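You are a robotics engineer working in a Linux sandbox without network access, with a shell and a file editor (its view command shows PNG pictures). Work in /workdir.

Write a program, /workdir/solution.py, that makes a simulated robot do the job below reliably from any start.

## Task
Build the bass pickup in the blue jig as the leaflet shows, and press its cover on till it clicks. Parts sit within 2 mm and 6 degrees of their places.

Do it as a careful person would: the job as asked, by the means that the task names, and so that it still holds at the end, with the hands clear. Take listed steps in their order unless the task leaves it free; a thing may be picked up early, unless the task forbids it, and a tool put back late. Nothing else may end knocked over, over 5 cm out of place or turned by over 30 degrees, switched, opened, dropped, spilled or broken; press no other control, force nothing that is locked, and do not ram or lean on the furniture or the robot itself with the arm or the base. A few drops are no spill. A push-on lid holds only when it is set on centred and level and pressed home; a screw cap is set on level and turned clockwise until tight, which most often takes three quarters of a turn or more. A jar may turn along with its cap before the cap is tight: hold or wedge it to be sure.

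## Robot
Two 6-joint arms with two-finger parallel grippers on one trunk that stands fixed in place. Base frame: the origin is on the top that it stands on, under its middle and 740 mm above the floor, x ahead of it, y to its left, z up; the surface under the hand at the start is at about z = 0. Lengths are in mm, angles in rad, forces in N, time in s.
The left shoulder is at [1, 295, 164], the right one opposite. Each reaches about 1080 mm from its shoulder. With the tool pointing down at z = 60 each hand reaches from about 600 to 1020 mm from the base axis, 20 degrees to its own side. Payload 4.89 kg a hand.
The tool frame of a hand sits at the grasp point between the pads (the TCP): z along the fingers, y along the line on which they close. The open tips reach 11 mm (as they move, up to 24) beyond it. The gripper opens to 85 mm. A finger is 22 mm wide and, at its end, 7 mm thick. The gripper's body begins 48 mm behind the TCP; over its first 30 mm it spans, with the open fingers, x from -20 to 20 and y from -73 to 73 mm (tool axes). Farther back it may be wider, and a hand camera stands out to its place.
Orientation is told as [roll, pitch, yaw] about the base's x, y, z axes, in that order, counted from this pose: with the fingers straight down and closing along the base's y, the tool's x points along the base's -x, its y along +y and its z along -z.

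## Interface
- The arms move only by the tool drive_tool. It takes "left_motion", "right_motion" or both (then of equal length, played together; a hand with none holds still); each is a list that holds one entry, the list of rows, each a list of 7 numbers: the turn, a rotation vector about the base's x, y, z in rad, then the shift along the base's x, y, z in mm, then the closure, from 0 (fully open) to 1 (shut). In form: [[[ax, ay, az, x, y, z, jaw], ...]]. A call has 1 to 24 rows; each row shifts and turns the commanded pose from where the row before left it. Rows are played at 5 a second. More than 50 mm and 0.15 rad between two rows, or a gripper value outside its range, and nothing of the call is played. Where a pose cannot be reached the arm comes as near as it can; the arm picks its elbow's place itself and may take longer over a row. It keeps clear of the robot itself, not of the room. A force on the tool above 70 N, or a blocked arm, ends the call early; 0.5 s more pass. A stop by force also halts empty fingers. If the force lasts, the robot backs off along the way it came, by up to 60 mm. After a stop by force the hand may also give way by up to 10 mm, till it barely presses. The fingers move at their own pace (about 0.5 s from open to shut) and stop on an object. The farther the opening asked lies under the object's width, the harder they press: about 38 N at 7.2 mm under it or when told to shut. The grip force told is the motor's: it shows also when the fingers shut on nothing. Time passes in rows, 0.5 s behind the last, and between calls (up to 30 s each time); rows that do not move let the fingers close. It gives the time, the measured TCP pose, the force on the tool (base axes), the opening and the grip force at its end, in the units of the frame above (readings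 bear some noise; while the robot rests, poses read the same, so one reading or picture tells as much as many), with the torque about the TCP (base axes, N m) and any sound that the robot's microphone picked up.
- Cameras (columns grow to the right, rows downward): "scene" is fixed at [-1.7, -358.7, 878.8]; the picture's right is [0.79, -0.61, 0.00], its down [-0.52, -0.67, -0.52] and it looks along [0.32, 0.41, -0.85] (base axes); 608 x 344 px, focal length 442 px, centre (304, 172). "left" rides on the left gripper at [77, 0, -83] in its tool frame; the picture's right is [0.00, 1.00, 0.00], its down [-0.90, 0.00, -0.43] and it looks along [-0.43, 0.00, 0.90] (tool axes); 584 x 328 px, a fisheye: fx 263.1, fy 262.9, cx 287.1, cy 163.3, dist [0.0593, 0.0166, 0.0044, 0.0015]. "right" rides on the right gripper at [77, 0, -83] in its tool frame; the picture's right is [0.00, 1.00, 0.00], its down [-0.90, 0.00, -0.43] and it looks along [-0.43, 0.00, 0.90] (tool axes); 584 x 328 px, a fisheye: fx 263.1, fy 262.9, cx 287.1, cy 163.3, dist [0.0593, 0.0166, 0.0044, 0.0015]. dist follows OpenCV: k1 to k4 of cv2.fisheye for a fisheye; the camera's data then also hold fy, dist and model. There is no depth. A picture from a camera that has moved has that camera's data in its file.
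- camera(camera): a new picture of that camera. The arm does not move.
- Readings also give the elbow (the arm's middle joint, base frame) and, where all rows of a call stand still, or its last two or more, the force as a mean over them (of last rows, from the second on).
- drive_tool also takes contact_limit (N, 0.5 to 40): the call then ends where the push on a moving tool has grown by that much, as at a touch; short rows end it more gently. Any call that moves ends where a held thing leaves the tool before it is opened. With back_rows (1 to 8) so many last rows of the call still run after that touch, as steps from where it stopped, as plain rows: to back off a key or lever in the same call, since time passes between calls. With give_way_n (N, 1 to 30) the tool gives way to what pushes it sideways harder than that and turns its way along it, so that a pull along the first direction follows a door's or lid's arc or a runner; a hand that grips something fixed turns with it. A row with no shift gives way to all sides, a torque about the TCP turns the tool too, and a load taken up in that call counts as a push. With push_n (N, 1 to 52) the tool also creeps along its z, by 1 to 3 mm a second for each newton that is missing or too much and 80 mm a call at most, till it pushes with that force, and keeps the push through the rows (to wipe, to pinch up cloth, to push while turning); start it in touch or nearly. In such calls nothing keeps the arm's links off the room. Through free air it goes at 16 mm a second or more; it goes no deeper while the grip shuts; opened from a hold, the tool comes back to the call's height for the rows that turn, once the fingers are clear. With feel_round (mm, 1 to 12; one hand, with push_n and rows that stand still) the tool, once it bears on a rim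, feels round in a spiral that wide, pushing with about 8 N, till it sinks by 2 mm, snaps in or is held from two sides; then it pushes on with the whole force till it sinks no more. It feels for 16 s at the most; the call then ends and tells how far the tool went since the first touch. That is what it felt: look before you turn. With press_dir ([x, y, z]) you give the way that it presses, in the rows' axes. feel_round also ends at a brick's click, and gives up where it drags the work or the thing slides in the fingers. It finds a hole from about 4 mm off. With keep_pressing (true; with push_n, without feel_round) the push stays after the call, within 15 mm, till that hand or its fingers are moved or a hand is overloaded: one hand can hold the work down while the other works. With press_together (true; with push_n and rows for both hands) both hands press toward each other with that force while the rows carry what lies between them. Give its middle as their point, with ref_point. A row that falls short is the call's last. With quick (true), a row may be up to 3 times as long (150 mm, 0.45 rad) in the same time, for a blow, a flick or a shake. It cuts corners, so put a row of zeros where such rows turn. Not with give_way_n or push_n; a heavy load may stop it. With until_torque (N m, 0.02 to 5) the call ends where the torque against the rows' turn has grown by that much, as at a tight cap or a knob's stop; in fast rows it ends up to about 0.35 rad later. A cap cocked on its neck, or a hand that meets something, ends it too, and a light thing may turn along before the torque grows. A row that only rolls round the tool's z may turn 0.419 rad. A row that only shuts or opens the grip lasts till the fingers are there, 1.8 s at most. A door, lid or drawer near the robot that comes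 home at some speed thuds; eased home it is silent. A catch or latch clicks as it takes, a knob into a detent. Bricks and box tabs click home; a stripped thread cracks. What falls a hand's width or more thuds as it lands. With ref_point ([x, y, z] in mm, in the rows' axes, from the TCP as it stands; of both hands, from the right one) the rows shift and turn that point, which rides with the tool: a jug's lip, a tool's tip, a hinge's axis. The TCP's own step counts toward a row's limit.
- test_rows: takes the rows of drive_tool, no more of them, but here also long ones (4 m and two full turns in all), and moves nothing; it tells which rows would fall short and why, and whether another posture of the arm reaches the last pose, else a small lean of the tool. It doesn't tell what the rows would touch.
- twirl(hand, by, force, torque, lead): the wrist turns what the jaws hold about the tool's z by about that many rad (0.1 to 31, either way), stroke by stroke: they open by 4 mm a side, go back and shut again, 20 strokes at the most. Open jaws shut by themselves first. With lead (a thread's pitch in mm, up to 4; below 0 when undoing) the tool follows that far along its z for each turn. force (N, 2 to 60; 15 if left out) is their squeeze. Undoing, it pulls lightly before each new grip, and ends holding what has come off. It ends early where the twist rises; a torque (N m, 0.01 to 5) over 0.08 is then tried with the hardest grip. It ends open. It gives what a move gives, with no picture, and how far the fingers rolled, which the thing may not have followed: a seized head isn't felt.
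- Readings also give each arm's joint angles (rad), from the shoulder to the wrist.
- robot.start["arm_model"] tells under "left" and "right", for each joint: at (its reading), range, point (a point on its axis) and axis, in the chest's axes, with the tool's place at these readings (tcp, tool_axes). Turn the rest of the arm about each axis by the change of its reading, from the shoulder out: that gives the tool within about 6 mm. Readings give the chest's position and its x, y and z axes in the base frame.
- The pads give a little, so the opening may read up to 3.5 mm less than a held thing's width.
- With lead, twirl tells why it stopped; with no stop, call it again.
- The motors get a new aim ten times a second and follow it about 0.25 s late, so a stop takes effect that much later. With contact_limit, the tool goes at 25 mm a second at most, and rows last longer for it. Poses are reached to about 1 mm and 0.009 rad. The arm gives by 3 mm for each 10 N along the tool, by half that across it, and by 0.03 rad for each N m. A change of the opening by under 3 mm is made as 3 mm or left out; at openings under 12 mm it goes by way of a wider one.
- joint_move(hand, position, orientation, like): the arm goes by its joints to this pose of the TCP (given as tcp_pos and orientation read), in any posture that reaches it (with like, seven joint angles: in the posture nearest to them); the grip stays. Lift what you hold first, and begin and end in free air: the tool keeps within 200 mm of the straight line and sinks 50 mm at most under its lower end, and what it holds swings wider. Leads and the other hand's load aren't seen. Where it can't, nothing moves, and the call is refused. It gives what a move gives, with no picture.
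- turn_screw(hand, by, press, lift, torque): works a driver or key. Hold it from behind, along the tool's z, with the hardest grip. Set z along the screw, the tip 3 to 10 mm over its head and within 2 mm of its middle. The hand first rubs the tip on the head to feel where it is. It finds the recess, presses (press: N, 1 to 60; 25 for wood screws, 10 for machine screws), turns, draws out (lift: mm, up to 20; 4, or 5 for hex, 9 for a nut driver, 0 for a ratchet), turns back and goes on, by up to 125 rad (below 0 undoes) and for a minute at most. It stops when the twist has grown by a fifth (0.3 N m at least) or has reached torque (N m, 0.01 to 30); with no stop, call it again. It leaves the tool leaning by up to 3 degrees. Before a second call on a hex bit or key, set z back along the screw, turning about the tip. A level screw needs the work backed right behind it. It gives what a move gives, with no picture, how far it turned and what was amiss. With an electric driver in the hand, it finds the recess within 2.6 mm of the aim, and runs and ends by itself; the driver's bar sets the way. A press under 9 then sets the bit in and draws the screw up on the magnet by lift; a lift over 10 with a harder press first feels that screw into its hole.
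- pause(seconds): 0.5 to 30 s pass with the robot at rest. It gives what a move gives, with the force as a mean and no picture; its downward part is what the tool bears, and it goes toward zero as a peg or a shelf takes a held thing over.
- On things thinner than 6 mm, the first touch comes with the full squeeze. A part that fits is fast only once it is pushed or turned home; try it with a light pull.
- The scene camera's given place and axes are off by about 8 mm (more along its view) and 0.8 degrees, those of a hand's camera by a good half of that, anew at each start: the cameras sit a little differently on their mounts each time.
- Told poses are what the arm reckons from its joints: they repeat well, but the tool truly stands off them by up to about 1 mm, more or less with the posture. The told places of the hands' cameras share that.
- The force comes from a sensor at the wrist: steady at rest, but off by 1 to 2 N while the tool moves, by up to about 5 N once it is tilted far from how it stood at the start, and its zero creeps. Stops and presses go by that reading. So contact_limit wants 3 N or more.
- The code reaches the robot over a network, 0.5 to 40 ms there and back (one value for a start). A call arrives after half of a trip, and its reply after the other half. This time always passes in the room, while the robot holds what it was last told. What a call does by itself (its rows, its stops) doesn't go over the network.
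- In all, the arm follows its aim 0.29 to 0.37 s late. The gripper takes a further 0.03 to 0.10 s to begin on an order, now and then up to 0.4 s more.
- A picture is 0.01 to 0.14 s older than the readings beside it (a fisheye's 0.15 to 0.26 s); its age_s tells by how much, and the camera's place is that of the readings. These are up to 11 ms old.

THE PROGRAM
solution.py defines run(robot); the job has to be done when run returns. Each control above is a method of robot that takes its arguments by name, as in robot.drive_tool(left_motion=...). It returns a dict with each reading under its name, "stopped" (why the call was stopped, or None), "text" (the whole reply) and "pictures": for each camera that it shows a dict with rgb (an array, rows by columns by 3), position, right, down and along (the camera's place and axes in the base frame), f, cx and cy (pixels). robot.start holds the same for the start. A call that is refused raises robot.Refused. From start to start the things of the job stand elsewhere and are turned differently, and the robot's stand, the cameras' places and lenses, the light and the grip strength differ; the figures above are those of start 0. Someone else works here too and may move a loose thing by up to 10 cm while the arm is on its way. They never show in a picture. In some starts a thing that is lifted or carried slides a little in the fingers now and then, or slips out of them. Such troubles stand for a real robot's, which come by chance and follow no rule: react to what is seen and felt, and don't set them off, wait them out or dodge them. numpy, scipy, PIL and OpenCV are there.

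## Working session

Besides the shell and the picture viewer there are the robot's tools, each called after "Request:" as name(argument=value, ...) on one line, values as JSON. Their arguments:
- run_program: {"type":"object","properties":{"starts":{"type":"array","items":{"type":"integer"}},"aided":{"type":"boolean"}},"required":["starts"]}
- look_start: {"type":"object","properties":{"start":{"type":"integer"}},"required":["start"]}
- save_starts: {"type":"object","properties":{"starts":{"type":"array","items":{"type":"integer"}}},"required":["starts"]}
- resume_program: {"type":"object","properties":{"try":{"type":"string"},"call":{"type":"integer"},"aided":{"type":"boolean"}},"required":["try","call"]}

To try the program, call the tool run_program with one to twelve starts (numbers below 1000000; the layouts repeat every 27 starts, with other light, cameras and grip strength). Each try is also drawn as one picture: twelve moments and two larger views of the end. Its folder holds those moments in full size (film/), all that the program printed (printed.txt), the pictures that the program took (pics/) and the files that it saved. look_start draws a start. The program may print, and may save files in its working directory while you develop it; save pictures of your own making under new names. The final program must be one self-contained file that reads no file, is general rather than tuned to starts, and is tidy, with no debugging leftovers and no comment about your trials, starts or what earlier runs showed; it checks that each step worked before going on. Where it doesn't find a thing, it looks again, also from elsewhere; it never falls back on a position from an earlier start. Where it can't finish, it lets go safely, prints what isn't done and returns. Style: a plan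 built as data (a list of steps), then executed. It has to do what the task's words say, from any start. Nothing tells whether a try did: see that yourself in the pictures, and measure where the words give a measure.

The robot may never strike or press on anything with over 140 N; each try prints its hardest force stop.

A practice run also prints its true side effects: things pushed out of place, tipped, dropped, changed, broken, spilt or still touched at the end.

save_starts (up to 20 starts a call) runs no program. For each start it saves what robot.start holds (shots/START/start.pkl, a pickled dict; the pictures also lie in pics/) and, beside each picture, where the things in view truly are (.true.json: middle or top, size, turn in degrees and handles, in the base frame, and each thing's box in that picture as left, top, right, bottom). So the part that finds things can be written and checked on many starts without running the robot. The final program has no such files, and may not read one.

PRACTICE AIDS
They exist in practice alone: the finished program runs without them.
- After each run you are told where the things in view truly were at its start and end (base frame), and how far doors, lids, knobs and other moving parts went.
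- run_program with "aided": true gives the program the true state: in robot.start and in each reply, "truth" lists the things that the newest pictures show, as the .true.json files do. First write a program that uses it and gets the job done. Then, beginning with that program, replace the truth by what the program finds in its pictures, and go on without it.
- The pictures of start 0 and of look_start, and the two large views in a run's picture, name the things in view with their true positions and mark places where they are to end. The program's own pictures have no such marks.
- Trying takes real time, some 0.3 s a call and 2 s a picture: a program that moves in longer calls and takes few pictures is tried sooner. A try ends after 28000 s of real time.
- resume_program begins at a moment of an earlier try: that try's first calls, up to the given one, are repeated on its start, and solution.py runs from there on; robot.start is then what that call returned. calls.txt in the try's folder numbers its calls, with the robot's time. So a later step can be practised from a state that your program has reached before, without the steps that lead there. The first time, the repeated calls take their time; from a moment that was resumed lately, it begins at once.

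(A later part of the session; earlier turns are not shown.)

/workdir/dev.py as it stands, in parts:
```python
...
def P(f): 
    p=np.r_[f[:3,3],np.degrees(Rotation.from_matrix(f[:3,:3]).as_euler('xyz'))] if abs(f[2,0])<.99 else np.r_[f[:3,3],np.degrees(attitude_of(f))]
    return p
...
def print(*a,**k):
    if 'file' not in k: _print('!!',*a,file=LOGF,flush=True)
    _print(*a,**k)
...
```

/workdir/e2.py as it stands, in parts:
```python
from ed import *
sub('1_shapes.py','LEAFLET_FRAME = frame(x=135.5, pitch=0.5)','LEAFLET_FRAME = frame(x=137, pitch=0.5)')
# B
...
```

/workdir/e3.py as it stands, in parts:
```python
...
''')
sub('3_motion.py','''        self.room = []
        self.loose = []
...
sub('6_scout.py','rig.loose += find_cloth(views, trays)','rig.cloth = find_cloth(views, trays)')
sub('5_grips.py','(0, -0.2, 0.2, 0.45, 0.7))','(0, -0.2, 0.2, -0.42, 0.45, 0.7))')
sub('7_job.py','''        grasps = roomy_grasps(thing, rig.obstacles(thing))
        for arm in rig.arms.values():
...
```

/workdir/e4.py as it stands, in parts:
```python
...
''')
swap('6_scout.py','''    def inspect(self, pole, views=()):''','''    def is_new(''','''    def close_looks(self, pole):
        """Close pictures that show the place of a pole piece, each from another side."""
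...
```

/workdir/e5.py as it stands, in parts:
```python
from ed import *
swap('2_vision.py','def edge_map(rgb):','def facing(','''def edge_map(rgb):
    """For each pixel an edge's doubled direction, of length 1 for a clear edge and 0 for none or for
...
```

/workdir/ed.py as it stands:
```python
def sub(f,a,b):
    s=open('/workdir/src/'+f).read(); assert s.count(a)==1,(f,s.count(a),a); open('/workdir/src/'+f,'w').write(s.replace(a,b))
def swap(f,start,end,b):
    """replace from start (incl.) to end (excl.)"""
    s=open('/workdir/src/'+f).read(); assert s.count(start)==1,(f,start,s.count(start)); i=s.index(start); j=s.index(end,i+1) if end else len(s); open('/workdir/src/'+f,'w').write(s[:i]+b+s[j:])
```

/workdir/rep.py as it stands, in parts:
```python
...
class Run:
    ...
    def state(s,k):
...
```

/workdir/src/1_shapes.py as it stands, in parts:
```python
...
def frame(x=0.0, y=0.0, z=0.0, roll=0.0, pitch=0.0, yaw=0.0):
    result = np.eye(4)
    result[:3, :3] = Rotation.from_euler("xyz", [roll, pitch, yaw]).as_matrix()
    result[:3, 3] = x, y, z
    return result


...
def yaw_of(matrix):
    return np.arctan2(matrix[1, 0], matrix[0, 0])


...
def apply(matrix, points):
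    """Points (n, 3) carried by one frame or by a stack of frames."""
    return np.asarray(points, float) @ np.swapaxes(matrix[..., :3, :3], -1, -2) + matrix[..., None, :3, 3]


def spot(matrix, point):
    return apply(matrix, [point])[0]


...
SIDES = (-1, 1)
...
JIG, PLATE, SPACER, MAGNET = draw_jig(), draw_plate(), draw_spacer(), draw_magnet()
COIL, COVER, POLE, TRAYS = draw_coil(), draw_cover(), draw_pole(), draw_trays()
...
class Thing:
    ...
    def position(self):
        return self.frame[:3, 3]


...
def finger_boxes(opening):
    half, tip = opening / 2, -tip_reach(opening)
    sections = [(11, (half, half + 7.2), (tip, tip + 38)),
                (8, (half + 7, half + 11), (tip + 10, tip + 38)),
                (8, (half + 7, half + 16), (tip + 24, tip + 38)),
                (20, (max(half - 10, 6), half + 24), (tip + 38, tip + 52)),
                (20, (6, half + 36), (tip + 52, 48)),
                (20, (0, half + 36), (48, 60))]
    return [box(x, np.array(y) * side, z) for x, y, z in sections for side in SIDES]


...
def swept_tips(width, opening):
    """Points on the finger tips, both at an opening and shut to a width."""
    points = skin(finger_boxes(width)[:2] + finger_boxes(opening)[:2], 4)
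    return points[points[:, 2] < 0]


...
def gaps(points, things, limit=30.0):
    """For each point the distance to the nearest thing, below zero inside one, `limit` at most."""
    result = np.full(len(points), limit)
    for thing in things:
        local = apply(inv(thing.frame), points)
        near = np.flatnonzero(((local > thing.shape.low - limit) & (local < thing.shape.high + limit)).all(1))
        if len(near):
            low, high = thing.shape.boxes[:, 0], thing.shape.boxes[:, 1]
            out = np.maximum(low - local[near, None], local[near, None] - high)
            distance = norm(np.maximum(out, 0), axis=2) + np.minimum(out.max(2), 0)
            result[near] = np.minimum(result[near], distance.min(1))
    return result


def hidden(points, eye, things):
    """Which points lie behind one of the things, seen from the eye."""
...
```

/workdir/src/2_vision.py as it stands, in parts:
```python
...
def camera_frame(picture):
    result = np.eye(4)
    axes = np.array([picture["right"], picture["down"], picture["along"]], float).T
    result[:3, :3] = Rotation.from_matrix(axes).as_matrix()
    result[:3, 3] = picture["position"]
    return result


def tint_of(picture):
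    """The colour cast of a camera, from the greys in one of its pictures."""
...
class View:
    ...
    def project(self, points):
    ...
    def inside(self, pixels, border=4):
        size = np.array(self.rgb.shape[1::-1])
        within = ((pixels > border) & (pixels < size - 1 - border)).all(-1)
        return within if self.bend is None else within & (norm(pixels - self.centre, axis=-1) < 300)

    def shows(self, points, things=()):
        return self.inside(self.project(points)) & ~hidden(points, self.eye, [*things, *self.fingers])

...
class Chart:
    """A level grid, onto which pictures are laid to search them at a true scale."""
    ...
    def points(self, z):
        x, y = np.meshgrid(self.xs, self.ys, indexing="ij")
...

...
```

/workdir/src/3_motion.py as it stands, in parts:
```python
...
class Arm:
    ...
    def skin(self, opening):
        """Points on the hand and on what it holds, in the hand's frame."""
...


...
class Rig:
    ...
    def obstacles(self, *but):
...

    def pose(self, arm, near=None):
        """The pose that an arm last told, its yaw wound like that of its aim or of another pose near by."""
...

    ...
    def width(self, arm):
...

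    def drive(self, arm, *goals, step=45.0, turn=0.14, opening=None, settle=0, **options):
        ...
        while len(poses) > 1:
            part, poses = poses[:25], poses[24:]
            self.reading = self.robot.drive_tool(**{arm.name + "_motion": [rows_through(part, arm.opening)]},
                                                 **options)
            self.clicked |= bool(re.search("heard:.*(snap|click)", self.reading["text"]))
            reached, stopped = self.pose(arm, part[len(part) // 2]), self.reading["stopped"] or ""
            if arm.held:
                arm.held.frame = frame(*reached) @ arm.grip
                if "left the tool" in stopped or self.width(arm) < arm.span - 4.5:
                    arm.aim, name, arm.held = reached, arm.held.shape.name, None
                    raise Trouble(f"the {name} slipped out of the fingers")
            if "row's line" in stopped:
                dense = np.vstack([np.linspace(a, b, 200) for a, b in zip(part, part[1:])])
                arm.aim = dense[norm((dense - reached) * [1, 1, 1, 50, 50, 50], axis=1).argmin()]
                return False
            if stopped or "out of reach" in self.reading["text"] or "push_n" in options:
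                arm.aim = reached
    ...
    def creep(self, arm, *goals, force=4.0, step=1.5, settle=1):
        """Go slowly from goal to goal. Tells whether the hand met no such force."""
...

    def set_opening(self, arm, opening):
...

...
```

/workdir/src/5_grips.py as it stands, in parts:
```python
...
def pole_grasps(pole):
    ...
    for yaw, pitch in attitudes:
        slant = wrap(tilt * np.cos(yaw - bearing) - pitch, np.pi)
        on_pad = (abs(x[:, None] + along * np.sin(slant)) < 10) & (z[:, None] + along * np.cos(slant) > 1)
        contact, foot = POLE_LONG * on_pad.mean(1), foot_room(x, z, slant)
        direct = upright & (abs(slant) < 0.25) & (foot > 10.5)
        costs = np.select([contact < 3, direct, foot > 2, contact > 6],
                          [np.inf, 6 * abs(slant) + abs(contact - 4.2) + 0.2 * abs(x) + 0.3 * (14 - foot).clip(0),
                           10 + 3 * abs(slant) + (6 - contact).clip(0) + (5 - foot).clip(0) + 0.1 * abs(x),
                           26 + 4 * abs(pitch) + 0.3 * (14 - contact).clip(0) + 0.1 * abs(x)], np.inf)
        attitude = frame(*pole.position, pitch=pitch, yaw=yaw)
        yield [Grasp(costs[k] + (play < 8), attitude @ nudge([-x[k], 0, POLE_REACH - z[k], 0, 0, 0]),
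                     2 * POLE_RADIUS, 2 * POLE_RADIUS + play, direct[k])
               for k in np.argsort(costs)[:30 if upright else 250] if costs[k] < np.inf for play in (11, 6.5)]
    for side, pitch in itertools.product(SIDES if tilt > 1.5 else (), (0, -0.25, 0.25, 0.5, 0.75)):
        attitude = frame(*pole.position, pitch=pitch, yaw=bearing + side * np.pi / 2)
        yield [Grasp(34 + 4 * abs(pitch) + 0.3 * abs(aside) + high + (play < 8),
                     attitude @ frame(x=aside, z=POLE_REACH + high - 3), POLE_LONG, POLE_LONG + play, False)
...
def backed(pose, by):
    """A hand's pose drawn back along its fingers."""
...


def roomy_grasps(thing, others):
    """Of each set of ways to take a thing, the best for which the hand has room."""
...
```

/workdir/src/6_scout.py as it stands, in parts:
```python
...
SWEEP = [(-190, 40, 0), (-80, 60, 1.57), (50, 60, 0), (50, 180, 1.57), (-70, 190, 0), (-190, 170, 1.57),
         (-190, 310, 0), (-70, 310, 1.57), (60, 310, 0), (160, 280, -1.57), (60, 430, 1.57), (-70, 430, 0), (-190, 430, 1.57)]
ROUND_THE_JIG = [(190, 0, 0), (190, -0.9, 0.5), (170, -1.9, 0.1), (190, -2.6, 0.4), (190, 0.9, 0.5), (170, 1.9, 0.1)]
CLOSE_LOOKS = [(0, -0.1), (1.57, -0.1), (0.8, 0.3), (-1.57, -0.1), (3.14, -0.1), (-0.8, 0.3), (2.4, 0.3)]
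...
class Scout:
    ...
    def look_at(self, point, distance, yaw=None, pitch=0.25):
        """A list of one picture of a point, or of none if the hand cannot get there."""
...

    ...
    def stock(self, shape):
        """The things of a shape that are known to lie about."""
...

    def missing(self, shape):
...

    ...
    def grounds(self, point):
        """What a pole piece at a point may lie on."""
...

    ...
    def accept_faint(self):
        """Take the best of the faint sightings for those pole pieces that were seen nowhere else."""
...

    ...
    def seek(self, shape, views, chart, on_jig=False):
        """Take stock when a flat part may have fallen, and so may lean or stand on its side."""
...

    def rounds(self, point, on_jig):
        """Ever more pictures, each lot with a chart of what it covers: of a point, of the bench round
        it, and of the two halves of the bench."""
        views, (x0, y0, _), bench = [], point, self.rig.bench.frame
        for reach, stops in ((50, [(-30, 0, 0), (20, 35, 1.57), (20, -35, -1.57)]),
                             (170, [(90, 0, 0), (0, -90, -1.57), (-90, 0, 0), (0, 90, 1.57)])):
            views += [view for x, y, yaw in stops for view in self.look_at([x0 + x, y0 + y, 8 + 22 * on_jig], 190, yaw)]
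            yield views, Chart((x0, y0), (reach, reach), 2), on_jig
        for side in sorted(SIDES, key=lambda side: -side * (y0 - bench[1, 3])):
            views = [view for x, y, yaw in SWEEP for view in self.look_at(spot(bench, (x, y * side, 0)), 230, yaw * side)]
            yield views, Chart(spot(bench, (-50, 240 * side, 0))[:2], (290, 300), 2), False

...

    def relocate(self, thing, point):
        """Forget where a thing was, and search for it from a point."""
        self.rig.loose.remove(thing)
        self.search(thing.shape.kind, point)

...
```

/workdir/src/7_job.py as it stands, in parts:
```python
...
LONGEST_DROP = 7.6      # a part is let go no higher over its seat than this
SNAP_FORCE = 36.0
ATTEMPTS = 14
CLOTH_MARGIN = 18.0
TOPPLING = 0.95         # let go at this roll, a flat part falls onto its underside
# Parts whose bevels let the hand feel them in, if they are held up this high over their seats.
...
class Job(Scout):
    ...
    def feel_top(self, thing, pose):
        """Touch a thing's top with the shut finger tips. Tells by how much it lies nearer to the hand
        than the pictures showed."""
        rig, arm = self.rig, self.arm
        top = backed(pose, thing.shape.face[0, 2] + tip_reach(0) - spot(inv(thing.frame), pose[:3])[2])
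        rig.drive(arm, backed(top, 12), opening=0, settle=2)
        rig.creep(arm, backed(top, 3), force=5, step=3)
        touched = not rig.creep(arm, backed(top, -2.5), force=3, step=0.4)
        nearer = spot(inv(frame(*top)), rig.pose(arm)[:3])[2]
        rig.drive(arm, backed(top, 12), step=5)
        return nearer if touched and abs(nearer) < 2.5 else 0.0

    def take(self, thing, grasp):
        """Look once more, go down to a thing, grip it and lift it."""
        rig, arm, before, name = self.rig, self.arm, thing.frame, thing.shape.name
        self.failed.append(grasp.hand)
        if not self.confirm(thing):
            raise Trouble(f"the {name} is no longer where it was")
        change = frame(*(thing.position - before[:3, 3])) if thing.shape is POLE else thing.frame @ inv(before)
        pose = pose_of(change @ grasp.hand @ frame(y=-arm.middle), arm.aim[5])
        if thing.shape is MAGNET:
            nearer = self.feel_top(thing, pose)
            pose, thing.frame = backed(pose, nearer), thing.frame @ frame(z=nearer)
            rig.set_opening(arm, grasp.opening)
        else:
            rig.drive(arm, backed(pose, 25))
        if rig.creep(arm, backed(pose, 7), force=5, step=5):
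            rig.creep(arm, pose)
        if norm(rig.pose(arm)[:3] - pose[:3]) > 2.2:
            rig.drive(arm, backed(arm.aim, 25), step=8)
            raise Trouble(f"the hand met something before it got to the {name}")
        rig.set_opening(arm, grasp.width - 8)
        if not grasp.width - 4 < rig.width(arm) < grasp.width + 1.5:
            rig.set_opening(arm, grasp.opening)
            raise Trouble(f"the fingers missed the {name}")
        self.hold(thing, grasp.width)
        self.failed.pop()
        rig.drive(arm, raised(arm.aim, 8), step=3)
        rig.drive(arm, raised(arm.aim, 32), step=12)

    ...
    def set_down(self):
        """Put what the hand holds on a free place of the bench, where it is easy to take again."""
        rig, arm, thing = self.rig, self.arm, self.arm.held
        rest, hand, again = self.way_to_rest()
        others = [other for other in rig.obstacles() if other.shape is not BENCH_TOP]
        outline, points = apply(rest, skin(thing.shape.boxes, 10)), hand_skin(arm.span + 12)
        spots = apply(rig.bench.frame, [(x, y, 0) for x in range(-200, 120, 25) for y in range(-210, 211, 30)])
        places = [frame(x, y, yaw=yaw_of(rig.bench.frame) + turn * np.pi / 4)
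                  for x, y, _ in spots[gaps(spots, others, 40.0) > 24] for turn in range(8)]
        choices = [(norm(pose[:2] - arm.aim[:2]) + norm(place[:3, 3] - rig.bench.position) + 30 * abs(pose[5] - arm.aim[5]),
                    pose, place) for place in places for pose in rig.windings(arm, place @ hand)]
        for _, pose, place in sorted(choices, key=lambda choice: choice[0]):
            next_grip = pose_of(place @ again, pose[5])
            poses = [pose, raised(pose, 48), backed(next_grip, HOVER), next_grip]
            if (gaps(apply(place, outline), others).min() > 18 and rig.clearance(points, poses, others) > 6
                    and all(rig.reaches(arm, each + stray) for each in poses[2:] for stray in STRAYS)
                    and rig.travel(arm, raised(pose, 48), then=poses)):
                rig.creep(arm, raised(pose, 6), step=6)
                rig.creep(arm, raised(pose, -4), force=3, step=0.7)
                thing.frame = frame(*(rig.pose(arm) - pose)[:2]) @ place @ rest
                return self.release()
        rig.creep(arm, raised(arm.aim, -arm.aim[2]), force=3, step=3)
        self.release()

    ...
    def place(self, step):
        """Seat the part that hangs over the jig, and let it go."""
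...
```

View /workdir/v/156.png

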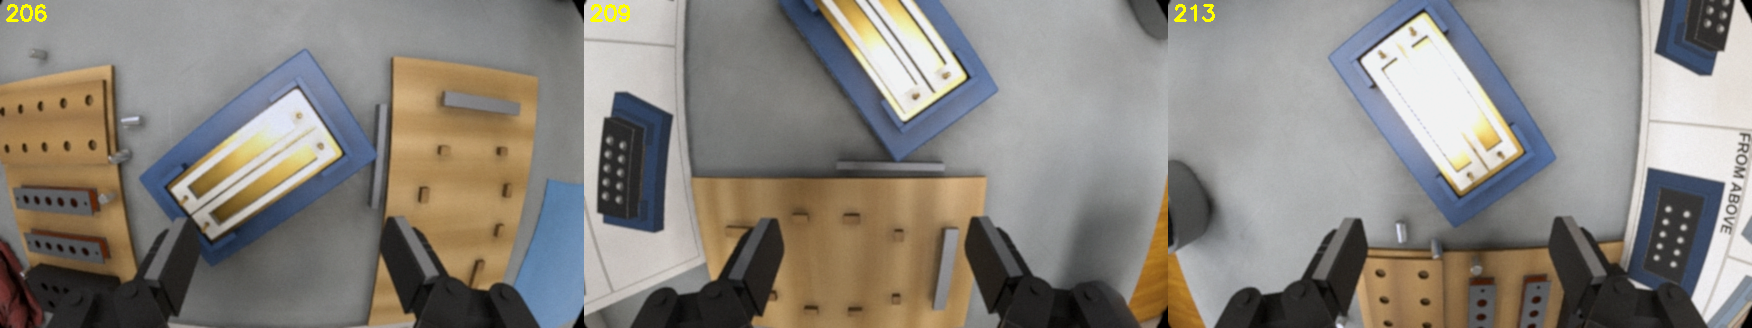

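```bash
cd /workdir && export OMP_NUM_THREADS=1 OPENBLAS_NUM_THREADS=1; python - <<'EOF'
from ed import *
sub('1_shapes.py',"(8, (half + 7, half + 11), (tip + 10, tip + 38)),","(8, (half + 7, half + 12.7), (tip + 4.5, tip + 38)),")
sub('1_shapes.py',"points = skin(finger_boxes(width)[:2] + finger_boxes(opening)[:2], 4)","points = skin(finger_boxes(width)[:4] + finger_boxes(opening)[:4], 4)")
sub('3_motion.py','self.width(arm) < arm.span - 4.5:','self.width(arm) < arm.opening + 2:')
sub('7_job.py',"return nearer if touched and abs(nearer) < 2.5 else 0.0","return nearer if touched and -2.5 < nearer < 9 else 0.0")
sub('7_job.py','''        if rig.creep(arm, backed(pose, 7), force=5, step=5):
            rig.creep(arm, pose)
        if norm(rig.pose(arm)[:3] - pose[:3]) > 2.2:''','''        if rig.creep(arm, backed(pose, 7), force=5, step=5) and not rig.creep(arm, pose):
            rig.creep(arm, np.r_[pose[:2], arm.aim[2], pose[3:]])
        if norm(rig.pose(arm)[:3] - pose[:3]) > 2.4:''')
sub('7_job.py',"        rig.set_opening(arm, grasp.width - 8)\n        if not grasp.width - 4 < rig.width(arm) < grasp.width + 1.5:",
"        rig.set_opening(arm, grasp.width - (MAGNET_SQUEEZE if thing.shape is MAGNET else SQUEEZE))\n        if not max(grasp.width - 4, arm.opening + 2) < rig.width(arm) < grasp.width + 1.5:")
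sub('7_job.py',"SNAP_FORCE = 36.0\n","SNAP_FORCE = 36.0\nSQUEEZE = 8.0           # how far under a part's width the fingers are told to go\nMAGNET_SQUEEZE = 4.6    # less, so that they do not keep a magnet that has rolled onto its side\n")
sub('7_job.py',"        spots = apply(rig.bench.frame, [(x, y, 0) for x in range(-200, 120, 25) for y in range(-210, 211, 30)])\n        places = [frame(x, y, yaw=yaw_of(rig.bench.frame) + turn * np.pi / 4)\n                  for x, y, _ in spots[gaps(spots, others, 40.0) > 24] for turn in range(8)]",
"        spots = apply(rig.bench.frame, [(x, y, 0) for x in range(-200, 120, 25) for y in range(-210, 211, 30)])\n        places = [frame(*place[:2], yaw=yaw_of(rig.bench.frame) + turn * np.pi / 4) for place in spots[gaps(spots, others, 40.0) > 24]\n                  if all(norm(place - mishap) > 20 for mishap in self.mishaps) for turn in range(8)]")
sub('5_grips.py',"26 + 4 * abs(pitch) + 0.3 * (14 - contact).clip(0) + 0.1 * abs(x)]","26 + 4 * abs(pitch) + 0.3 * (14 - contact).clip(0) + (3 - z).clip(0) + 0.1 * abs(x)]")
swap('6_scout.py',"    def rounds(self","    def relocate",'''    def rounds(self, point):
        """Ever more pictures, each lot with a chart of what it covers and whether that may lie on the
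        jig: of a point, of the bench round it, of the jig, and of the two halves of the bench."""
        bench, jig = self.rig.bench.frame, self.built["jig"].position
        for (x0, y0, _), rings in ((point, ROUND_A_POINT), (jig, ROUND_A_POINT[:1])):
            views, on_jig = [], len(self.grounds([x0, y0, 0])) > 1
            for reach, stops in rings:
                views += [view for x, y, yaw in stops for view in self.look_at([x0 + x, y0 + y, 8 + 22 * on_jig], 190, yaw)]
                yield views, Chart((x0, y0), (reach, reach), 2), on_jig
        for side in sorted(SIDES, key=lambda side: -side * (point[1] - bench[1, 3])):
            views = [view for x, y, yaw in SWEEP for view in self.look_at(spot(bench, (x, y * side, 0)), 230, yaw * side)]
            yield views, Chart(spot(bench, (-50, 240 * side, 0))[:2], (290, 300), 2), False

    def search(self, shape, point):
        """Look for the missing things of a shape, ever farther from a point."""
        for views, chart, on_jig in self.rounds(point):
            self.seek(shape, views, chart, on_jig)
            if not self.missing(shape):
                break
        self.accept_faint()

''')
sub('6_scout.py',"ROUND_THE_JIG =","ROUND_A_POINT = [(66, [(-30, 0, 0), (20, 35, 1.57), (20, -35, -1.57)]),\n                 (170, [(90, 0, 0), (0, -90, -1.57), (-90, 0, 0), (0, 90, 1.57)])]\nROUND_THE_JIG =")
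EOF
cat t51.py; cat t82.py | head -40; time python t51.py 017_start101 | tail -25; python t84.py
```

```text
"""dry run of all steps with a fake robot, vision stubbed"""
from rep import *
R=Run(sys.argv[1]); job=R.state(0); st=pickle.load(open('shots/0/start.pkl','rb'))
class F2(Fake):
    n=0
    def drive_tool(s,**k):
        r=Fake.drive_tool(s,**k); s.n+=1; n=job.arm.name
        w=getattr(job,'want',0)
        if k.get(n+'_motion') and abs(r[n+'_width']-(w-8))<0.01: r[n+'_width']=s.rd[n+'_width']=w
        if 'contact_limit' in k: pass
        return r
fk=F2(st); fk.rd.update(job.rig.reading); job.rig.robot=fk
job.confirm=lambda t:True; job.refit=lambda v,p:True; job.look=lambda:None; job.sight=lambda *a:True
job.watch_grip=job.gauge_pole=lambda:None; job.inspect=lambda *a:0.5
def check(step,thing): thing.frame=job.seat_of(step); return True
job.check_seat=check
for a in job.rig.arms.values(): a.calibrated=True
take=job.take
def t(thing,grasp): job.want=grasp.width; print('   ',job.arm.name,P(thing.frame),'hand',P(inv(thing.frame)@grasp.hand),grasp.width,grasp.opening,round(grasp.cost,1),grasp.direct); take(thing,grasp)
job.take=t
sd=job.set_down
def s(): sd(); print('    set down')
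job.set_down=s
for step in PLAN:
    t0=time.time(); job.build(step); print(step.name,fk.n,round(time.time()-t0,1))
from t77 import *
import off
from multiprocessing import Pool
G=edge_map.__globals__
old=edge_map
def make(sig,soft,share=1.0):
    def em(rgb):
        image = cv2.GaussianBlur(np.log(rgb + 25), (0, 0), 0.8)
        across, down = (cv2.Sobel(image, -1, dx, 1 - dx, scale=1 / 8) for dx in (1, 0))
        broad = sum((s * cv2.GaussianBlur(s, (0, 0), sig)).sum(2) for s in (across, down))
        keep = np.clip(1 - share*broad / ((across ** 2 + down ** 2).sum(2) + 1e-9), 0, 1)
        doubled = np.dstack([(across ** 2 - down ** 2).sum(2), 2 * (across * down).sum(2)]) * keep[...,None] ** 2
        return doubled / (norm(doubled, axis=2, keepdims=True) + soft ** 2)
    return em
MAPS={'old':old,'s4b':make(4,0.022)}
def one(d):
    cv2.setNumThreads(1)
    try: R=Run(d); job,views,V=tour_views(R)
    except Exception as e: return []
    b=job.rig.bench.frame; real=[t.position for t in job.stock(POLE)]
    if d.endswith(('140','113')): real=[p for p in real if norm(spot(inv(b),p)[:2]-(132,-284))>6]+[spot(b,(149,-289,9.5))]
    job.rig.loose=[t for t in job.rig.loose if t.shape is not POLE]; out=[]
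    for n,em in MAPS.items():
        G['edge_map']=em
        for v in views: v.edge_maps={}
        F=find_poles(views,[job.rig.bench],job.screens(),Chart(spot(b,(-50,-220,0))[:2],(240,190),2),10)
        for p in real: out.append((n,d,1,max([m for m,t in F if norm(t.position-p)<5],default=0),spot(inv(b),p)))
        for m,t in F:
            if min(norm(t.position-p) for p in real)>=5: out.append((n,d,0,m,spot(inv(b),t.position)))
    return out
if __name__=='__main__':
    rows=sum(Pool(2).map(one,sorted(glob.glob('runs/028_*')+glob.glob('runs/022_*')+['runs/019_start113','runs/019_start114'])),[])
    pickle.dump(rows,open('t82.pkl','wb'))
    for n in MAPS:
        r=np.array([x[3] for x in rows if x[0]==n and x[2]]); f=np.array(sorted([x[3] for x in rows if x[0]==n and not x[2]]))
        print(n,len(r),'real low',np.sort(r)[:16].round(2),'median',np.median(r).round(2),'\n   phantoms',len(f),f[-12:].round(2))
    left [503.91 377.41   6.63  11.69  -0.68 140.67] hand [ 49.     0.    29.77   0.     0.   180.  ] 27.6 39.6 6.7 True
baseplate 19 0.3
    right [347.   291.04  14.04  -0.04  -0.2   90.06] hand [  0.     0.    26.22   0.     0.   180.  ] 24.0 36.0 2.1 True
far spacer 38 0.3
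    right [391.08 291.1   13.99  -0.03   0.05  90.08] hand [ 0.   -0.   26.22  0.    0.    0.  ] 24.0 36.0 0.7 True
near spacer 55 0.2
    right [306.87 291.43  14.11   0.07  -0.07  90.01] hand [-0.   0.  26.5  0.   0.  -0. ] 12.0 24.0 0.7 True
far magnet: the fingers missed the magnet
none in stock; built ['jig', 'baseplate', 'far spacer', 'near spacer', 'far magnet']
028_start156 [313.52 191.22   7.36  91.49  -1.57 177.63] grasps [np.float64(18.4), np.float64(18.4), np.float64(20.4), np.float64(20.4)]
   (array([334.38, 194.11,  33.61,  -1.49,   1.57,  -2.37]), np.float64(6.1), np.float64(18.1), False)
028_start158 [219.44 180.34   0.27   0.32  -0.31  65.26] grasps [np.float64(1.9), np.float64(1.9), np.float64(3.0), np.float64(3.0), np.float64(3.1), np.float64(3.1), np.float64(3.4), np.float64(3.4), np.float64(4.2), np.float64(4.2), np.float64(4.3), np.float64(4.3), np.float64(4.5), np.float64(4.5), np.float64(4.6), np.float64(4.6), np.float64(5.7), np.float64(5.7), np.float64(5.8), np.float64(5.8), np.float64(5.8), np.float64(5.8), np.float64(5.9), np.float64(5.9), np.float64(7.3), np.float64(7.3), np.float64(7.4), np.float64(7.4), np.float64(7.8), np.float64(7.8), np.float64(7.9), np.float64(7.9), np.float64(9.3), np.float64(9.3), np.float64(9.4), np.float64(9.4), np.float64(9.7), np.float64(9.7), np.float64(10.0), np.float64(10.0), np.float64(11.3), np.float64(11.3), np.float64(11.4), np.float64(11.4)]
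   (array([219.51, 180.15,  26.77,   0.32,  -0.31,  65.26]), np.float64(12.0), np.float64(24.0), True)
028_start139 [324.38  26.42   5.65 -27.98  -0.02  14.79] grasps []
   None
drag [-75.     0.13   0.  ]
2.1229214668273926
019_start113 [321.12 -32.4    9.03  18.45   0.07 174.53] grasps []
   None
drag [44.79 -4.33  0.  ]
2.0853617191314697
019_start114 [246.15 223.4    0.04  -0.09  -0.02 168.8 ] grasps []
   None
drag [ 0.41 25.    0.  ]
1.2278802394866943Traceback (most recent call last):
  File "/workdir/t51.py", line 25, in <module>
    t0=time.time(); job.build(step); print(step.name,fk.n,round(time.time()-t0,1))
                    ~~~~~~~~~^^^^^^
  File "<string>", line 2143, in build
  File "<string>", line 2136, in recover
  File "<string>", line 1682, in relocate
  File "<string>", line 1674, in search
  File "<string>", line 1646, in seek
  File "<string>", line 1607, in take_stock
  File "<string>", line 1103, in find_parts
AttributeError: 'NoneType' object has no attribute 'middle'

real	0m1.611s
user	0m1.512s
sys	0m0.093s
```

```bash
cd /workdir && export OMP_NUM_THREADS=1 OPENBLAS_NUM_THREADS=1; sed -i "s/abs(r\[n+'_width'\]-(w-8))<0.01/min(abs(r[n+'_width']-(w-8)),abs(r[n+'_width']-(w-4.6)))<0.01/" t51.py; python t51.py 017_start101 | tail -42; cat t77.py | head -30
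```

```text
    left [503.91 377.41   6.63  11.69  -0.68 140.67] hand [ 49.     0.    29.77   0.     0.   180.  ] 27.6 39.6 6.7 True
baseplate 19 0.3
    right [347.   291.04  14.04  -0.04  -0.2   90.06] hand [  0.     0.    26.22   0.     0.   180.  ] 24.0 36.0 2.1 True
far spacer 38 0.3
    right [391.08 291.1   13.99  -0.03   0.05  90.08] hand [ 0.   -0.   26.22  0.    0.    0.  ] 24.0 36.0 0.7 True
near spacer 55 0.2
    right [306.87 291.43  14.11   0.07  -0.07  90.01] hand [-0.   0.  26.5  0.   0.  -0. ] 12.0 24.0 0.7 True
far magnet 75 0.2
    right [264.83 291.35  14.14   0.09  -0.3   90.25] hand [-0.   0.  26.5  0.   0.   0. ] 12.0 24.0 0.7 True
near magnet 95 0.2
    right [ 353.67 -119.76    7.36   -0.02   -0.12   90.05] hand [ 0.    0.   31.93 -0.    0.    0.  ] 24.0 36.0 0.7 True
far coil 112 0.2
    right [ 405.74 -119.69    7.55    0.07   -0.14   90.09] hand [ 0.    0.   31.92 -0.    0.   -0.  ] 24.0 36.0 1.5 True
near coil 129 0.2
    right [330.61 -44.73  17.5    0.     0.     0.  ] hand [ 0.   0.  28.9  0.   0.  45. ] 9.5 20.5 0.9 True
far pole piece 1 146 1.6
    right [260.11 -87.91  17.5    0.     0.     0.  ] hand [ 0.   0.  28.9  0.   0.  45. ] 9.5 20.5 0.9 True
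far pole piece 2 163 1.1
    right [425.61 -24.23   9.5    0.     0.     0.  ] hand [ 0.   0.  28.9  0.   0.  45. ] 9.5 20.5 1.1 True
far pole piece 3 180 1.6
    right [ 200.61 -153.41    9.5     0.      0.      0.  ] hand [ 0.   0.  28.9  0.   0.  67.5] 9.5 20.5 0.9 True
far pole piece 4 197 1.3
    right [ 198.29 -183.73    9.5     0.      0.      0.  ] hand [ 4.06  4.06 28.32  0.   11.46 45.  ] 9.5 20.5 2.8 True
far pole piece 5 214 1.4
    right [ 384.29 -213.23    9.5     0.      0.      0.  ] hand [ -5.3    2.2   28.32  -0.   -11.46 -22.5 ] 9.5 20.5 3.4 True
near pole piece 1 231 1.7
    right [ 234.11 -223.41    9.5     0.      0.      0.  ] hand [ 0.    5.74 28.32  0.   11.46 90.  ] 9.5 20.5 2.8 True
near pole piece 2 248 1.2
    right [ 194.94 -224.91    9.5     0.      0.      0.  ] hand [ 4.06  4.06 28.32  0.   11.46 45.  ] 9.5 20.5 2.8 True
near pole piece 3 265 1.1
    right [ 240.79 -255.56    9.5     0.      0.      0.  ] hand [ 4.06  4.06 28.32  0.   11.46 45.  ] 9.5 20.5 2.8 True
near pole piece 4 282 0.8
    right [ 123.29 -225.56    9.5     0.      0.      0.  ] hand [ 8.12  8.12 23.77 -0.   25.78 45.  ] 9.5 20.5 12.1 False
    set down
    right [ 190.1  -124.9     9.5     0.      0.     45.08] hand [ 0.    0.   28.9   0.    0.   -0.08] 9.5 20.5 0.9 True
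near pole piece 5 312 1.6
    right [ 467.84 -119.67    7.97   -0.01    0.39   89.88] hand [ -0.    -0.    30.55   0.     0.   180.  ] 56.6 63.1 2.4 True
cover 330 0.4
from rep import *
import sys
def tour_views(R):
    first=int([l for l in open(R.d+'/log.txt') if l.startswith('== 0')][0].split('after call')[1].split()[0])
    job=R.state(0); V=[R.V(c) for c in R.cams if c<=first]; b=job.rig.bench.frame
    k=int(np.argmin([norm(v.middle()[:2]-spot(b,(-70,205,0))[:2]) if i>3 else 999 for i,v in enumerate(V)]))
    return job,V[k:k+12],V
def paint(v,cl,tag):
    im=v.rgb.clip(0,255).astype(np.uint8).copy(); m=np.zeros(im.shape[:2],np.uint8)
    for t in cl:
        for q in t.shape.boxes: cv2.fillConvexPoly(m,cv2.convexHull(v.project(apply(t.frame,skin([q],30))).round().astype(np.int32)),1)
    cv2.drawContours(im,cv2.findContours(m,0,1)[0],-1,(0,255,0),1); cv2.putText(im,tag,(5,20),0,.7,(255,255,0),2); return im
if __name__=='__main__':
    ims=[]
    for d in sorted(glob.glob('runs/028_*')):
        R=Run(d); job,views,V=tour_views(R); cl=[t for t in job.rig.loose if t.shape.name=='cloth']
        sc=View(load_pic(d+'/pics/000_scene.png')); b=job.rig.bench.position
        print(d,[(np.r_[c.shape.low-b,c.shape.high-b]).round() for c in cl])
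        ims.append(paint(sc,cl,d[-3:]))
    cv2.imwrite('v/a.png',np.vstack([np.hstack(ims[i:i+3]) for i in range(0,len(ims),3)])[...,::-1])
```

```bash
cd /workdir && export OMP_NUM_THREADS=1 OPENBLAS_NUM_THREADS=1; mkdir -p /tmp/dry; ls -d runs/022_* runs/028_* runs/029_* runs/019_* runs/017_* | while read d; do [ -f $d/state00.pkl ] && [ -f $d/calls.txt ] && echo ${d#runs/}; done | xargs -P2 -I{} sh -c 'timeout 200 python t51.py {} > /tmp/dry/{}.txt 2>&1'; for f in /tmp/dry/*.txt; do echo $(basename $f) $(grep -c 'set down' $f) $(tail -1 $f | cut -c1-100) $(grep -B1 '^cover' $f | head -1 | awk '{print $(NF-2)}'); done
```

```text
017_start101.txt 1 cover 330 0.4 63.1
017_start91.txt 0 cover 314 0.4 68.6
019_start113.txt 0 cover 314 0.4 63.1
019_start114.txt 2 AttributeError: 'NoneType' object has no attribute 'middle'
022_start110.txt 0 cover 314 0.3 63.1
022_start116.txt 6 cover 391 0.4 63.1
022_start119.txt 0 AttributeError: 'NoneType' object has no attribute 'without'
022_start121.txt 0 AttributeError: 'NoneType' object has no attribute 'without'
022_start123.txt 0 cover 313 0.4 63.1
022_start124.txt 0 cover 314 0.3 63.1
022_start125.txt 2 cover 340 0.3 63.1
022_start130.txt 2 cover 340 0.3 63.1
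022_start133.txt 2 cover 340 0.3 63.1
022_start134.txt 0 cover 314 0.3 63.1
028_start111.txt 3 cover 353 0.4 63.1
028_start132.txt 1 cover 330 0.4 63.1
028_start139.txt 6 cover 392 0.4 63.1
028_start140.txt 0
028_start141.txt 0 cover 314 0.4 63.1
028_start142.txt 6 cover 394 0.3 63.1
028_start144.txt 1 cover 326 0.3 63.1
028_start153.txt 2 cover 345 0.3 63.1
028_start154.txt 2 cover 346 0.3 63.1
028_start155.txt 1 cover 330 0.4 63.1
028_start156.txt 3 cover 353 0.3 68.6
028_start158.txt 1 cover 326 0.3 63.1
029_start166.txt 6 cover 392 0.4 68.6
029_start167.txt 0 cover 314 0.3 68.6
029_start170.txt 6 cover 393 0.4 68.6
029_start173.txt 0 AttributeError: 'NoneType' object has no attribute 'without'
029_start176.txt 0
029_start180.txt 2 cover 345 0.4 63.1
029_start181.txt 2 cover 345 0.4 68.6
029_start183.txt 3 cover 353 0.5 68.6
029_start184.txt 2 cover 340 0.4 68.6
029_start186.txt 0 cover 318 0.4 63.1
029_start187.txt 2 cover 340 0.4 68.6
```

```bash
cd /workdir && for n in 019_start114 022_start119 022_start121 029_start173 028_start140 029_start176; do echo == $n; grep -v '^  File\|^    [a-z~]' /tmp/dry/$n.txt | tail -4 | cut -c1-150; grep -B3 '^Traceback' /tmp/dry/$n.txt | head -3 | cut -c1-150; grep -A22 '^mount' runs/$n/log.txt | grep 'pole\|bench\|cloth' | cut -c1-110; done
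```

```text
== 019_start114
near pole piece 5 325 1.0
Traceback (most recent call last):
AttributeError: 'NoneType' object has no attribute 'middle'
near pole piece 4 308 1.1
    right [ 117.32 -200.97    9.5     0.      0.      0.  ] hand [ 5.3   2.2  28.32  0.   11.46 22.5 ] 9.5 20.5 2.8 True
near pole piece 5 325 1.0
   cloth [0. 0. 0. 0. 0. 0.]
   pole piece [ 176.32 -137.15    9.5     0.      0.      0.  ]
   pole piece [ 182.5  -194.47    9.5     0.      0.      0.  ]
   pole piece [ 117.32 -200.97    9.5     0.      0.      0.  ]
   pole piece [ 217.82 -183.65    9.5     0.      0.      0.  ]
   pole piece [ 104.   -157.32    9.5     0.      0.      0.  ]
   pole piece [ 292.5  -168.47    9.5     0.      0.      0.  ]
   pole piece [ 138.   -148.15    9.5     0.      0.      0.  ]
   pole piece [318.35 -66.32  17.5    0.     0.     0.  ]
   pole piece [318.17  66.68   9.5    0.     0.     0.  ]
   pole piece [343.35 -60.15  17.5    0.     0.     0.  ]
== 022_start119
near pole piece 4 278 0.8
Traceback (most recent call last):
AttributeError: 'NoneType' object has no attribute 'without'
near pole piece 3 261 1.0
    right [ 185.23 -238.57    9.5     0.      0.      0.  ] hand [   2.2     5.3    28.32    0.    -11.46 -112.5 ] 9.5 20.5 2.8 True
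near pole piece 4 278 0.8
   cloth [0. 0. 0. 0. 0. 0.]
   pole piece [ 185.23 -238.57    9.5     0.      0.      0.  ]
   pole piece [299.41 -88.22  17.5    0.     0.     0.  ]
   pole piece [ 321.91 -202.57   17.5     0.      0.      0.  ]
   pole piece [ 269.58 -234.9     9.5     0.      0.      0.  ]
   pole piece [ 220.73 -167.4     9.5     0.      0.      0.  ]
   pole piece [309.58 -27.9    9.5    0.     0.     0.  ]
   pole piece [ 324.08 -229.05    9.5     0.      0.      0.  ]
   pole piece [397.23 -39.57  17.5    0.     0.     0.  ]
   pole piece [ 414.08 -203.4    17.5     0.      0.      0.  ]
   pole piece [ 221.38 -144.72    4.75   90.     67.27]
== 022_start121
near pole piece 4 279 0.7
Traceback (most recent call last):
AttributeError: 'NoneType' object has no attribute 'without'
near pole piece 3 262 0.9
    right [ 229.27 -255.33    9.5     0.      0.      0.  ] hand [  0.     5.74  28.32   0.   -11.46 -90.  ] 9.5 20.5 2.8 True
near pole piece 4 279 0.7
   cloth [0. 0. 0. 0. 0. 0.]
   pole piece [ 197.27 -134.66    9.5     0.      0.      0.  ]
   pole piece [ 215.92 -212.16    9.5     0.      0.      0.  ]
   pole piece [ 229.27 -255.33    9.5     0.      0.      0.  ]
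   pole piece [ 283.6  -231.48    9.5     0.      0.      0.  ]
   pole piece [396.6  -21.33   9.5    0.     0.     0.  ]
   pole piece [229.27 -28.98   9.5    0.     0.     0.  ]
   pole piece [ 236.27 -158.16   17.5     0.      0.      0.  ]
   pole piece [ 280.6  -260.66    9.5     0.      0.      0.  ]
   pole piece [ 484.92 -202.33   17.5     0.      0.      0.  ]
== 029_start173
near pole piece 4 278 0.7
Traceback (most recent call last):
AttributeError: 'NoneType' object has no attribute 'without'
near pole piece 3 261 0.9
    right [ 186.06 -238.41    9.5     0.      0.      0.  ] hand [   2.2     5.3    28.32    0.    -11.46 -112.5 ] 9.5 20.5 2.8 True
near pole piece 4 278 0.7
   pole piece [ 186.06 -238.41    9.5     0.      0.      0.  ]
   pole piece [ 270.38 -234.26    9.5     0.      0.      0.  ]
   pole piece [300.06 -88.08  17.5    0.     0.     0.  ]
   pole piece [310.23 -27.91   9.5    0.     0.     0.  ]
   pole piece [397.56 -39.41  17.5    0.     0.     0.  ]
   pole piece [ 221.56 -167.26    9.5     0.      0.      0.  ]
   pole piece [ 324.38 -228.26    9.5     0.      0.      0.  ]
   pole piece [ 322.06 -202.41   17.5     0.      0.      0.  ]
   pole piece [ 414.23 -202.91   17.5     0.      0.      0.  ]
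   pole piece [ 222.06 -144.26    4.75   90.     67.73]
bench [364.95  84.94  -0.    -0.     0.     0.03] cloth [array([ 419., -527.,    0.,  695., -227.,  162.])]
== 028_start140
   cloth [0. 0. 0. 0. 0. 0.]
   pole piece [ 198.96 -119.1     9.5     0.      0.      0.  ]
   pole piece [ 199.46 -201.77    9.5     0.      0.      0.  ]
   pole piece [ 299.63 -152.1    17.5     0.      0.      0.  ]
   pole piece [ 240.81 -212.6     9.5     0.      0.      0.  ]
   pole piece [350.96 -42.27  17.5    0.     0.     0.  ]
   pole piece [ 278.81 -243.42    9.5     0.      0.      0.  ]
   pole piece [ 235.31 -240.77    9.5     0.      0.      0.  ]
   pole piece [ 484.81 -202.6    17.5     0.      0.      0.  ]
   pole piece [ 375.13 -219.1     9.5     0.      0.      0.  ]
   pole piece [ 496.61 -198.92   17.5     0.      0.      0.  ]
== 029_start176
   pole piece [ 318.35 -114.02   17.5     0.      0.      0.  ]
   pole piece [153.53 -63.19   9.5    0.     0.     0.  ]
   pole piece [253.7  -63.84  17.5    0.     0.     0.  ]
   pole piece [167.03  15.98   9.5    0.     0.     0.  ]
   pole piece [ 166.2  -125.69    9.5     0.      0.      0.  ]
   pole piece [ 302.35 -161.84    9.5     0.      0.      0.  ]
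   pole piece [ 278.35 -146.19   17.5     0.      0.      0.  ]
   pole piece [ 375.68 -170.19    4.75   90.     87.99]
   pole piece [213.2  -94.69  18.25   0.    11.46 144.74]
   pole piece [ 308.03 -246.19    9.5     0.      0.      0.  ]
bench [313.31 142.7   -0.    -0.     0.     1.48] cloth [array([ 367., -505.,    0.,  655., -181.,  162.])]
```

```bash
cd /workdir && export OMP_NUM_THREADS=1 OPENBLAS_NUM_THREADS=1; sed -i "s/^job.check_seat=check/job.check_seat=check; job.relocate=lambda t,p: print('    relocate',P(t.frame)); job.review=lambda s: print('    REVIEW',[P(t.frame) for t in job.stock(s)]); job.drag=lambda t,w: (print('    DRAG',P(t.frame),w), setattr(t,'frame',frame(*w)@t.frame))/" t51.py; for n in 022_start119 022_start121 029_start173 028_start140 029_start176 019_start114; do echo $n; done | xargs -P2 -I{} sh -c 'timeout 100 python -u t51.py {} > /tmp/dry/{}.txt 2>&1'; for n in 022_start119 022_start121 029_start173 028_start140 029_start176 019_start114; do echo == $n; tail -9 /tmp/dry/$n.txt | cut -c1-170; done
```

```text
== 022_start119
    DRAG [ 221.38 -144.72    4.75  -67.27   90.      0.  ] [-10.6   10.61   0.  ]
    right [ 210.78 -134.11    4.75  -67.27   90.      0.  ] hand [-21.4  -0.  -13.    0.  -90.    0. ] 9.5 16.0 33.0 False
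    set down
    right [239.45  24.62   4.75 -89.98  90.     0.  ] hand [-16.88   0.    22.15   0.   -26.97  -0.  ] 9.5 20.5 16.2 False
    set down
    right [264.46  54.62   9.5    0.     0.    89.98] hand [ 0.    0.   28.9   0.    0.    0.02] 9.5 20.5 0.9 True
near pole piece 5 323 20.3
    right [ 467.23 -120.52    7.82    0.02    0.02   89.99] hand [  0.     0.    30.55   0.     0.   180.  ] 56.6 63.1 2.5 True
cover 342 0.4
== 022_start121
    REVIEW []
Traceback (most recent call last):
  File "/workdir/t51.py", line 25, in <module>
    t0=time.time(); job.build(step); print(step.name,fk.n,round(time.time()-t0,1))
                    ~~~~~~~~~^^^^^^
  File "<string>", line 2143, in build
  File "<string>", line 2108, in attempt
  File "<string>", line 2104, in fetch
off.Stuck: there is no pole piece that a hand can take
== 029_start173
    DRAG [ 222.06 -144.26    4.75  -67.73   90.      0.  ] [-10.61  10.6    0.  ]
    right [ 211.45 -133.66    4.75  -67.73   90.      0.  ] hand [-21.4   0.  -13.    0.  -90.    0. ] 9.5 16.0 33.1 False
    set down
    right [239.98  24.88   4.75 -90.03  90.     0.  ] hand [-16.88  -0.    22.15   0.   -26.97  -0.  ] 9.5 20.5 16.2 False
    set down
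    right [264.97  54.89   9.5    0.     0.    90.03] hand [ 0.    0.   28.9   0.    0.   -0.03] 9.5 20.5 0.9 True
near pole piece 5 323 20.5
    right [ 467.74 -120.16    8.07    0.07    0.04   89.95] hand [  0.     0.    30.55   0.     0.   180.  ] 56.6 68.6 2.4 True
cover 342 0.4
== 028_start140
    right [ 199.46 -201.77    9.5     0.      0.      0.  ] hand [  5.74   0.    28.32   0.   -11.46 180.  ] 9.5 20.5 2.8 True
far pole piece 5 210 1.1
    right [ 375.13 -219.1     9.5     0.      0.      0.  ] hand [  0.    0.   28.9   0.    0.  -22.5] 9.5 20.5 1.1 True
near pole piece 1 228 1.7
    right [ 278.81 -243.42    9.5     0.      0.      0.  ] hand [ 0.   0.  28.9  0.   0.   0. ] 9.5 20.5 0.9 True
near pole piece 2 245 5.8
    right [ 235.31 -240.77    9.5     0.      0.      0.  ] hand [ 5.74  0.   28.32  0.   11.46  0.  ] 9.5 20.5 2.8 True
near pole piece 3 262 3.7
    REVIEW [array([ 484.81, -202.6 ,   17.5 ,    0.  ,    0.  ,    0.  ]), array([ 496.61, -198.92,   17.5 ,    0.  ,    0.  ,    0.  ])]
== 029_start176
near pole piece 1 227 1.1
    right [ 302.35 -161.84    9.5     0.      0.      0.  ] hand [ 0.   0.  28.9  0.   0.  90. ] 9.5 20.5 1.0 True
near pole piece 2 244 1.7
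    right [213.2  -94.69  18.25   0.    11.46 144.74] hand [ 0.  -0.  26.4  0.   0.   0. ] 9.5 20.5 10.9 False
    set down
    right [289.88  82.08   9.5    0.     0.   136.48] hand [ 0.    0.   28.9   0.    0.   -1.48] 9.5 20.5 0.9 True
near pole piece 3 274 4.8
    right [ 308.03 -246.19    9.5     0.      0.      0.  ] hand [ 0.   0.  28.9  0.   0.   0. ] 9.5 20.5 0.9 True
near pole piece 4 291 2.0
== 019_start114
    REVIEW []
Traceback (most recent call last):
  File "/workdir/t51.py", line 25, in <module>
    t0=time.time(); job.build(step); print(step.name,fk.n,round(time.time()-t0,1))
                    ~~~~~~~~~^^^^^^
  File "<string>", line 2143, in build
  File "<string>", line 2108, in attempt
  File "<string>", line 2104, in fetch
off.Stuck: there is no cover that a hand can take
```

```bash
cd /workdir && export OMP_NUM_THREADS=1 OPENBLAS_NUM_THREADS=1; grep -v '^   #\|test:' runs/029_start173/log.txt | grep -A6 'grasp right at \[ 222' | cut -c1-170; grep -v '^   #\|test:' runs/022_start119/log.txt | grep -A4 'grasp right at \[ 221.38' | cut -c1-170; cat > t87.py <<'EOF'
from rep import *
import cProfile,pstats
for run,pos in (('029_start173',(222,-144)),('029_start176',(375.7,-170))):
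    R=Run(run); job=R.state(0); t=min(job.stock(POLE),key=lambda t:norm(t.position[:2]-pos))
    job.rig.loose=[x for x in job.rig.loose if x is t or x.shape in (JIG,COVER)]
    t0=time.time(); G=roomy_grasps(t,job.rig.obstacles(t)); print(run,spot(inv(job.rig.bench.frame),t.position),P(t.frame),round(time.time()-t0,1))
    for g in sorted(G,key=lambda g:g.cost)[:5]: print('  ',round(g.cost,1),P(g.hand),g.width,g.opening)
EOF
python t87.py
```

```text
 grasp right at [ 222.06 -144.26    4.75   90.     67.73] NONE
 inspect 0.33 4 [ 222.23 -144.43    4.75   90.     67.27]
 review pole piece missing 0 poles missing 0
 grasp right at [ 222.23 -144.43    4.75   90.     67.27] NONE
 inspect 0.34 4 [ 217.95 -137.33    4.75   90.     75.  ]
 search pole piece [ 211.62 -133.83    4.75] missing 0 [array([ 217.95, -137.33,    4.75,   90.  ,   75.  ])]
 drag from [ 222.23 -144.43    4.75   90.     67.27] by [-10.61  10.6    0.  ]
 grasp right at [ 217.95 -137.33    4.75   90.     75.  ] cost 38.5 [ 210.22 -135.26   26.15    0.      0.    165.  ] 19.0 30.0 False
 confirm #705 pole piece True [ 217.95 -137.51    4.75   90.     72.99] 0.33
 set_down [198.78 -64.23  56.42   0.11  -0.15  -0.07]
 grasp right at [ 221.38 -144.72    4.75   90.     67.27] NONE
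 inspect True [ 221.73 -144.57    4.75   90.     67.73]
 review pole piece missing 0 poles missing 0
 grasp right at [ 221.73 -144.57    4.75   90.     67.73] NONE
 inspect True [ 219.78 -137.96    4.75   90.     67.73]bash: 29054 Killed                     python t87.py
```

```bash
cd /workdir && free -m; ps aux --sort=-rss | head -5 | cut -c1-150; export OMP_NUM_THREADS=1 OPENBLAS_NUM_THREADS=1; (ulimit -v 2500000; python -u t87.py 2>&1 | tail -12)
```

```text
               total        used        free      shared  buff/cache   available
Mem:            3984         244        3835          13          56        3739
Swap:              0           0           0
USER       PID %CPU %MEM    VSZ   RSS TTY      STAT START   TIME COMMAND
root         1  0.3  0.3  67388 15272 ?        S<Ll Dec23   3:14 /process_api --firecracker-init --addr 0.0.0.0:2024 --max-ws-buffer-size 32768 --bloc
agent    29072  0.0  0.1   7112  4236 ?        R    12:58   0:00 ps aux --sort=-rss
agent      444  0.0  0.0   6136  3652 ?        Ss   Dec23   0:00 bash /dev/fd/3
029_start173 [-143.   -229.13    4.75] [ 222.06 -144.26    4.75  -67.73   90.      0.  ] 2.7
Traceback (most recent call last):
  File "/workdir/t87.py", line 6, in <module>
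    t0=time.time(); G=roomy_grasps(t,job.rig.obstacles(t)); print(run,spot(inv(job.rig.bench.frame),t.position),P(t.frame),round(time.time()-t0,1))
                      ~~~~~~~~~~~~^^^^^^^^^^^^^^^^^^^^^^^^
  File "<string>", line 1408, in roomy_grasps
  File "<string>", line 325, in gaps
numpy._core._exceptions._ArrayMemoryError: Unable to allocate 987. MiB for an array with shape (256807, 168, 3) and data type float64
```

```bash
cd /workdir && export OMP_NUM_THREADS=1 OPENBLAS_NUM_THREADS=1; python - <<'EOF'
from ed import *
swap('1_shapes.py',"        if len(near):\n            low, high = thing","    return result\n\n\ndef hidden",'''        for start in range(0, len(near), 3000):
            some, boxes = near[start:start + 3000], thing.shape.boxes
            boxes = boxes[((boxes[:, 0] < local[some].max(0) + limit) & (boxes[:, 1] > local[some].min(0) - limit)).all(1)]
            out = np.maximum(boxes[:, 0] - local[some, None], local[some, None] - boxes[:, 1])
            distance = norm(np.maximum(out, 0), axis=2) + np.minimum(out.max(2), 0)
            result[some] = np.minimum(result[some], distance.min(1, initial=limit))
''')
sub('2_vision.py',"        return self.inside(self.project(points)) & ~hidden(points, self.eye, [*things, *self.fingers])",
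"""        shown = self.inside(self.project(points))
        shown[shown] = ~hidden(points[shown], self.eye, [*things, *self.fingers])
        return shown""")
EOF
cat >> t87.py <<'EOF'
import resource; print(resource.getrusage(0).ru_maxrss//1024,'MB', len(swept_tips(9.5,20.5)))
EOF
(ulimit -v 2500000; python -u t87.py 2>&1 | tail -12)
```

```text
029_start173 [-143.   -229.13    4.75] [ 222.06 -144.26    4.75  -67.73   90.      0.  ] 2.8
029_start176 [  54.24 -314.41    4.75] [ 375.68 -170.19    4.75  -87.99   90.      0.  ] 9.1
   33.6 [ 375.68 -170.15   27.97    0.    -22.92  -92.01] 9.5 20.5
   34.6 [ 375.79 -166.96   27.37    0.    -28.65  -92.01] 9.5 20.5
184 MB 768
```

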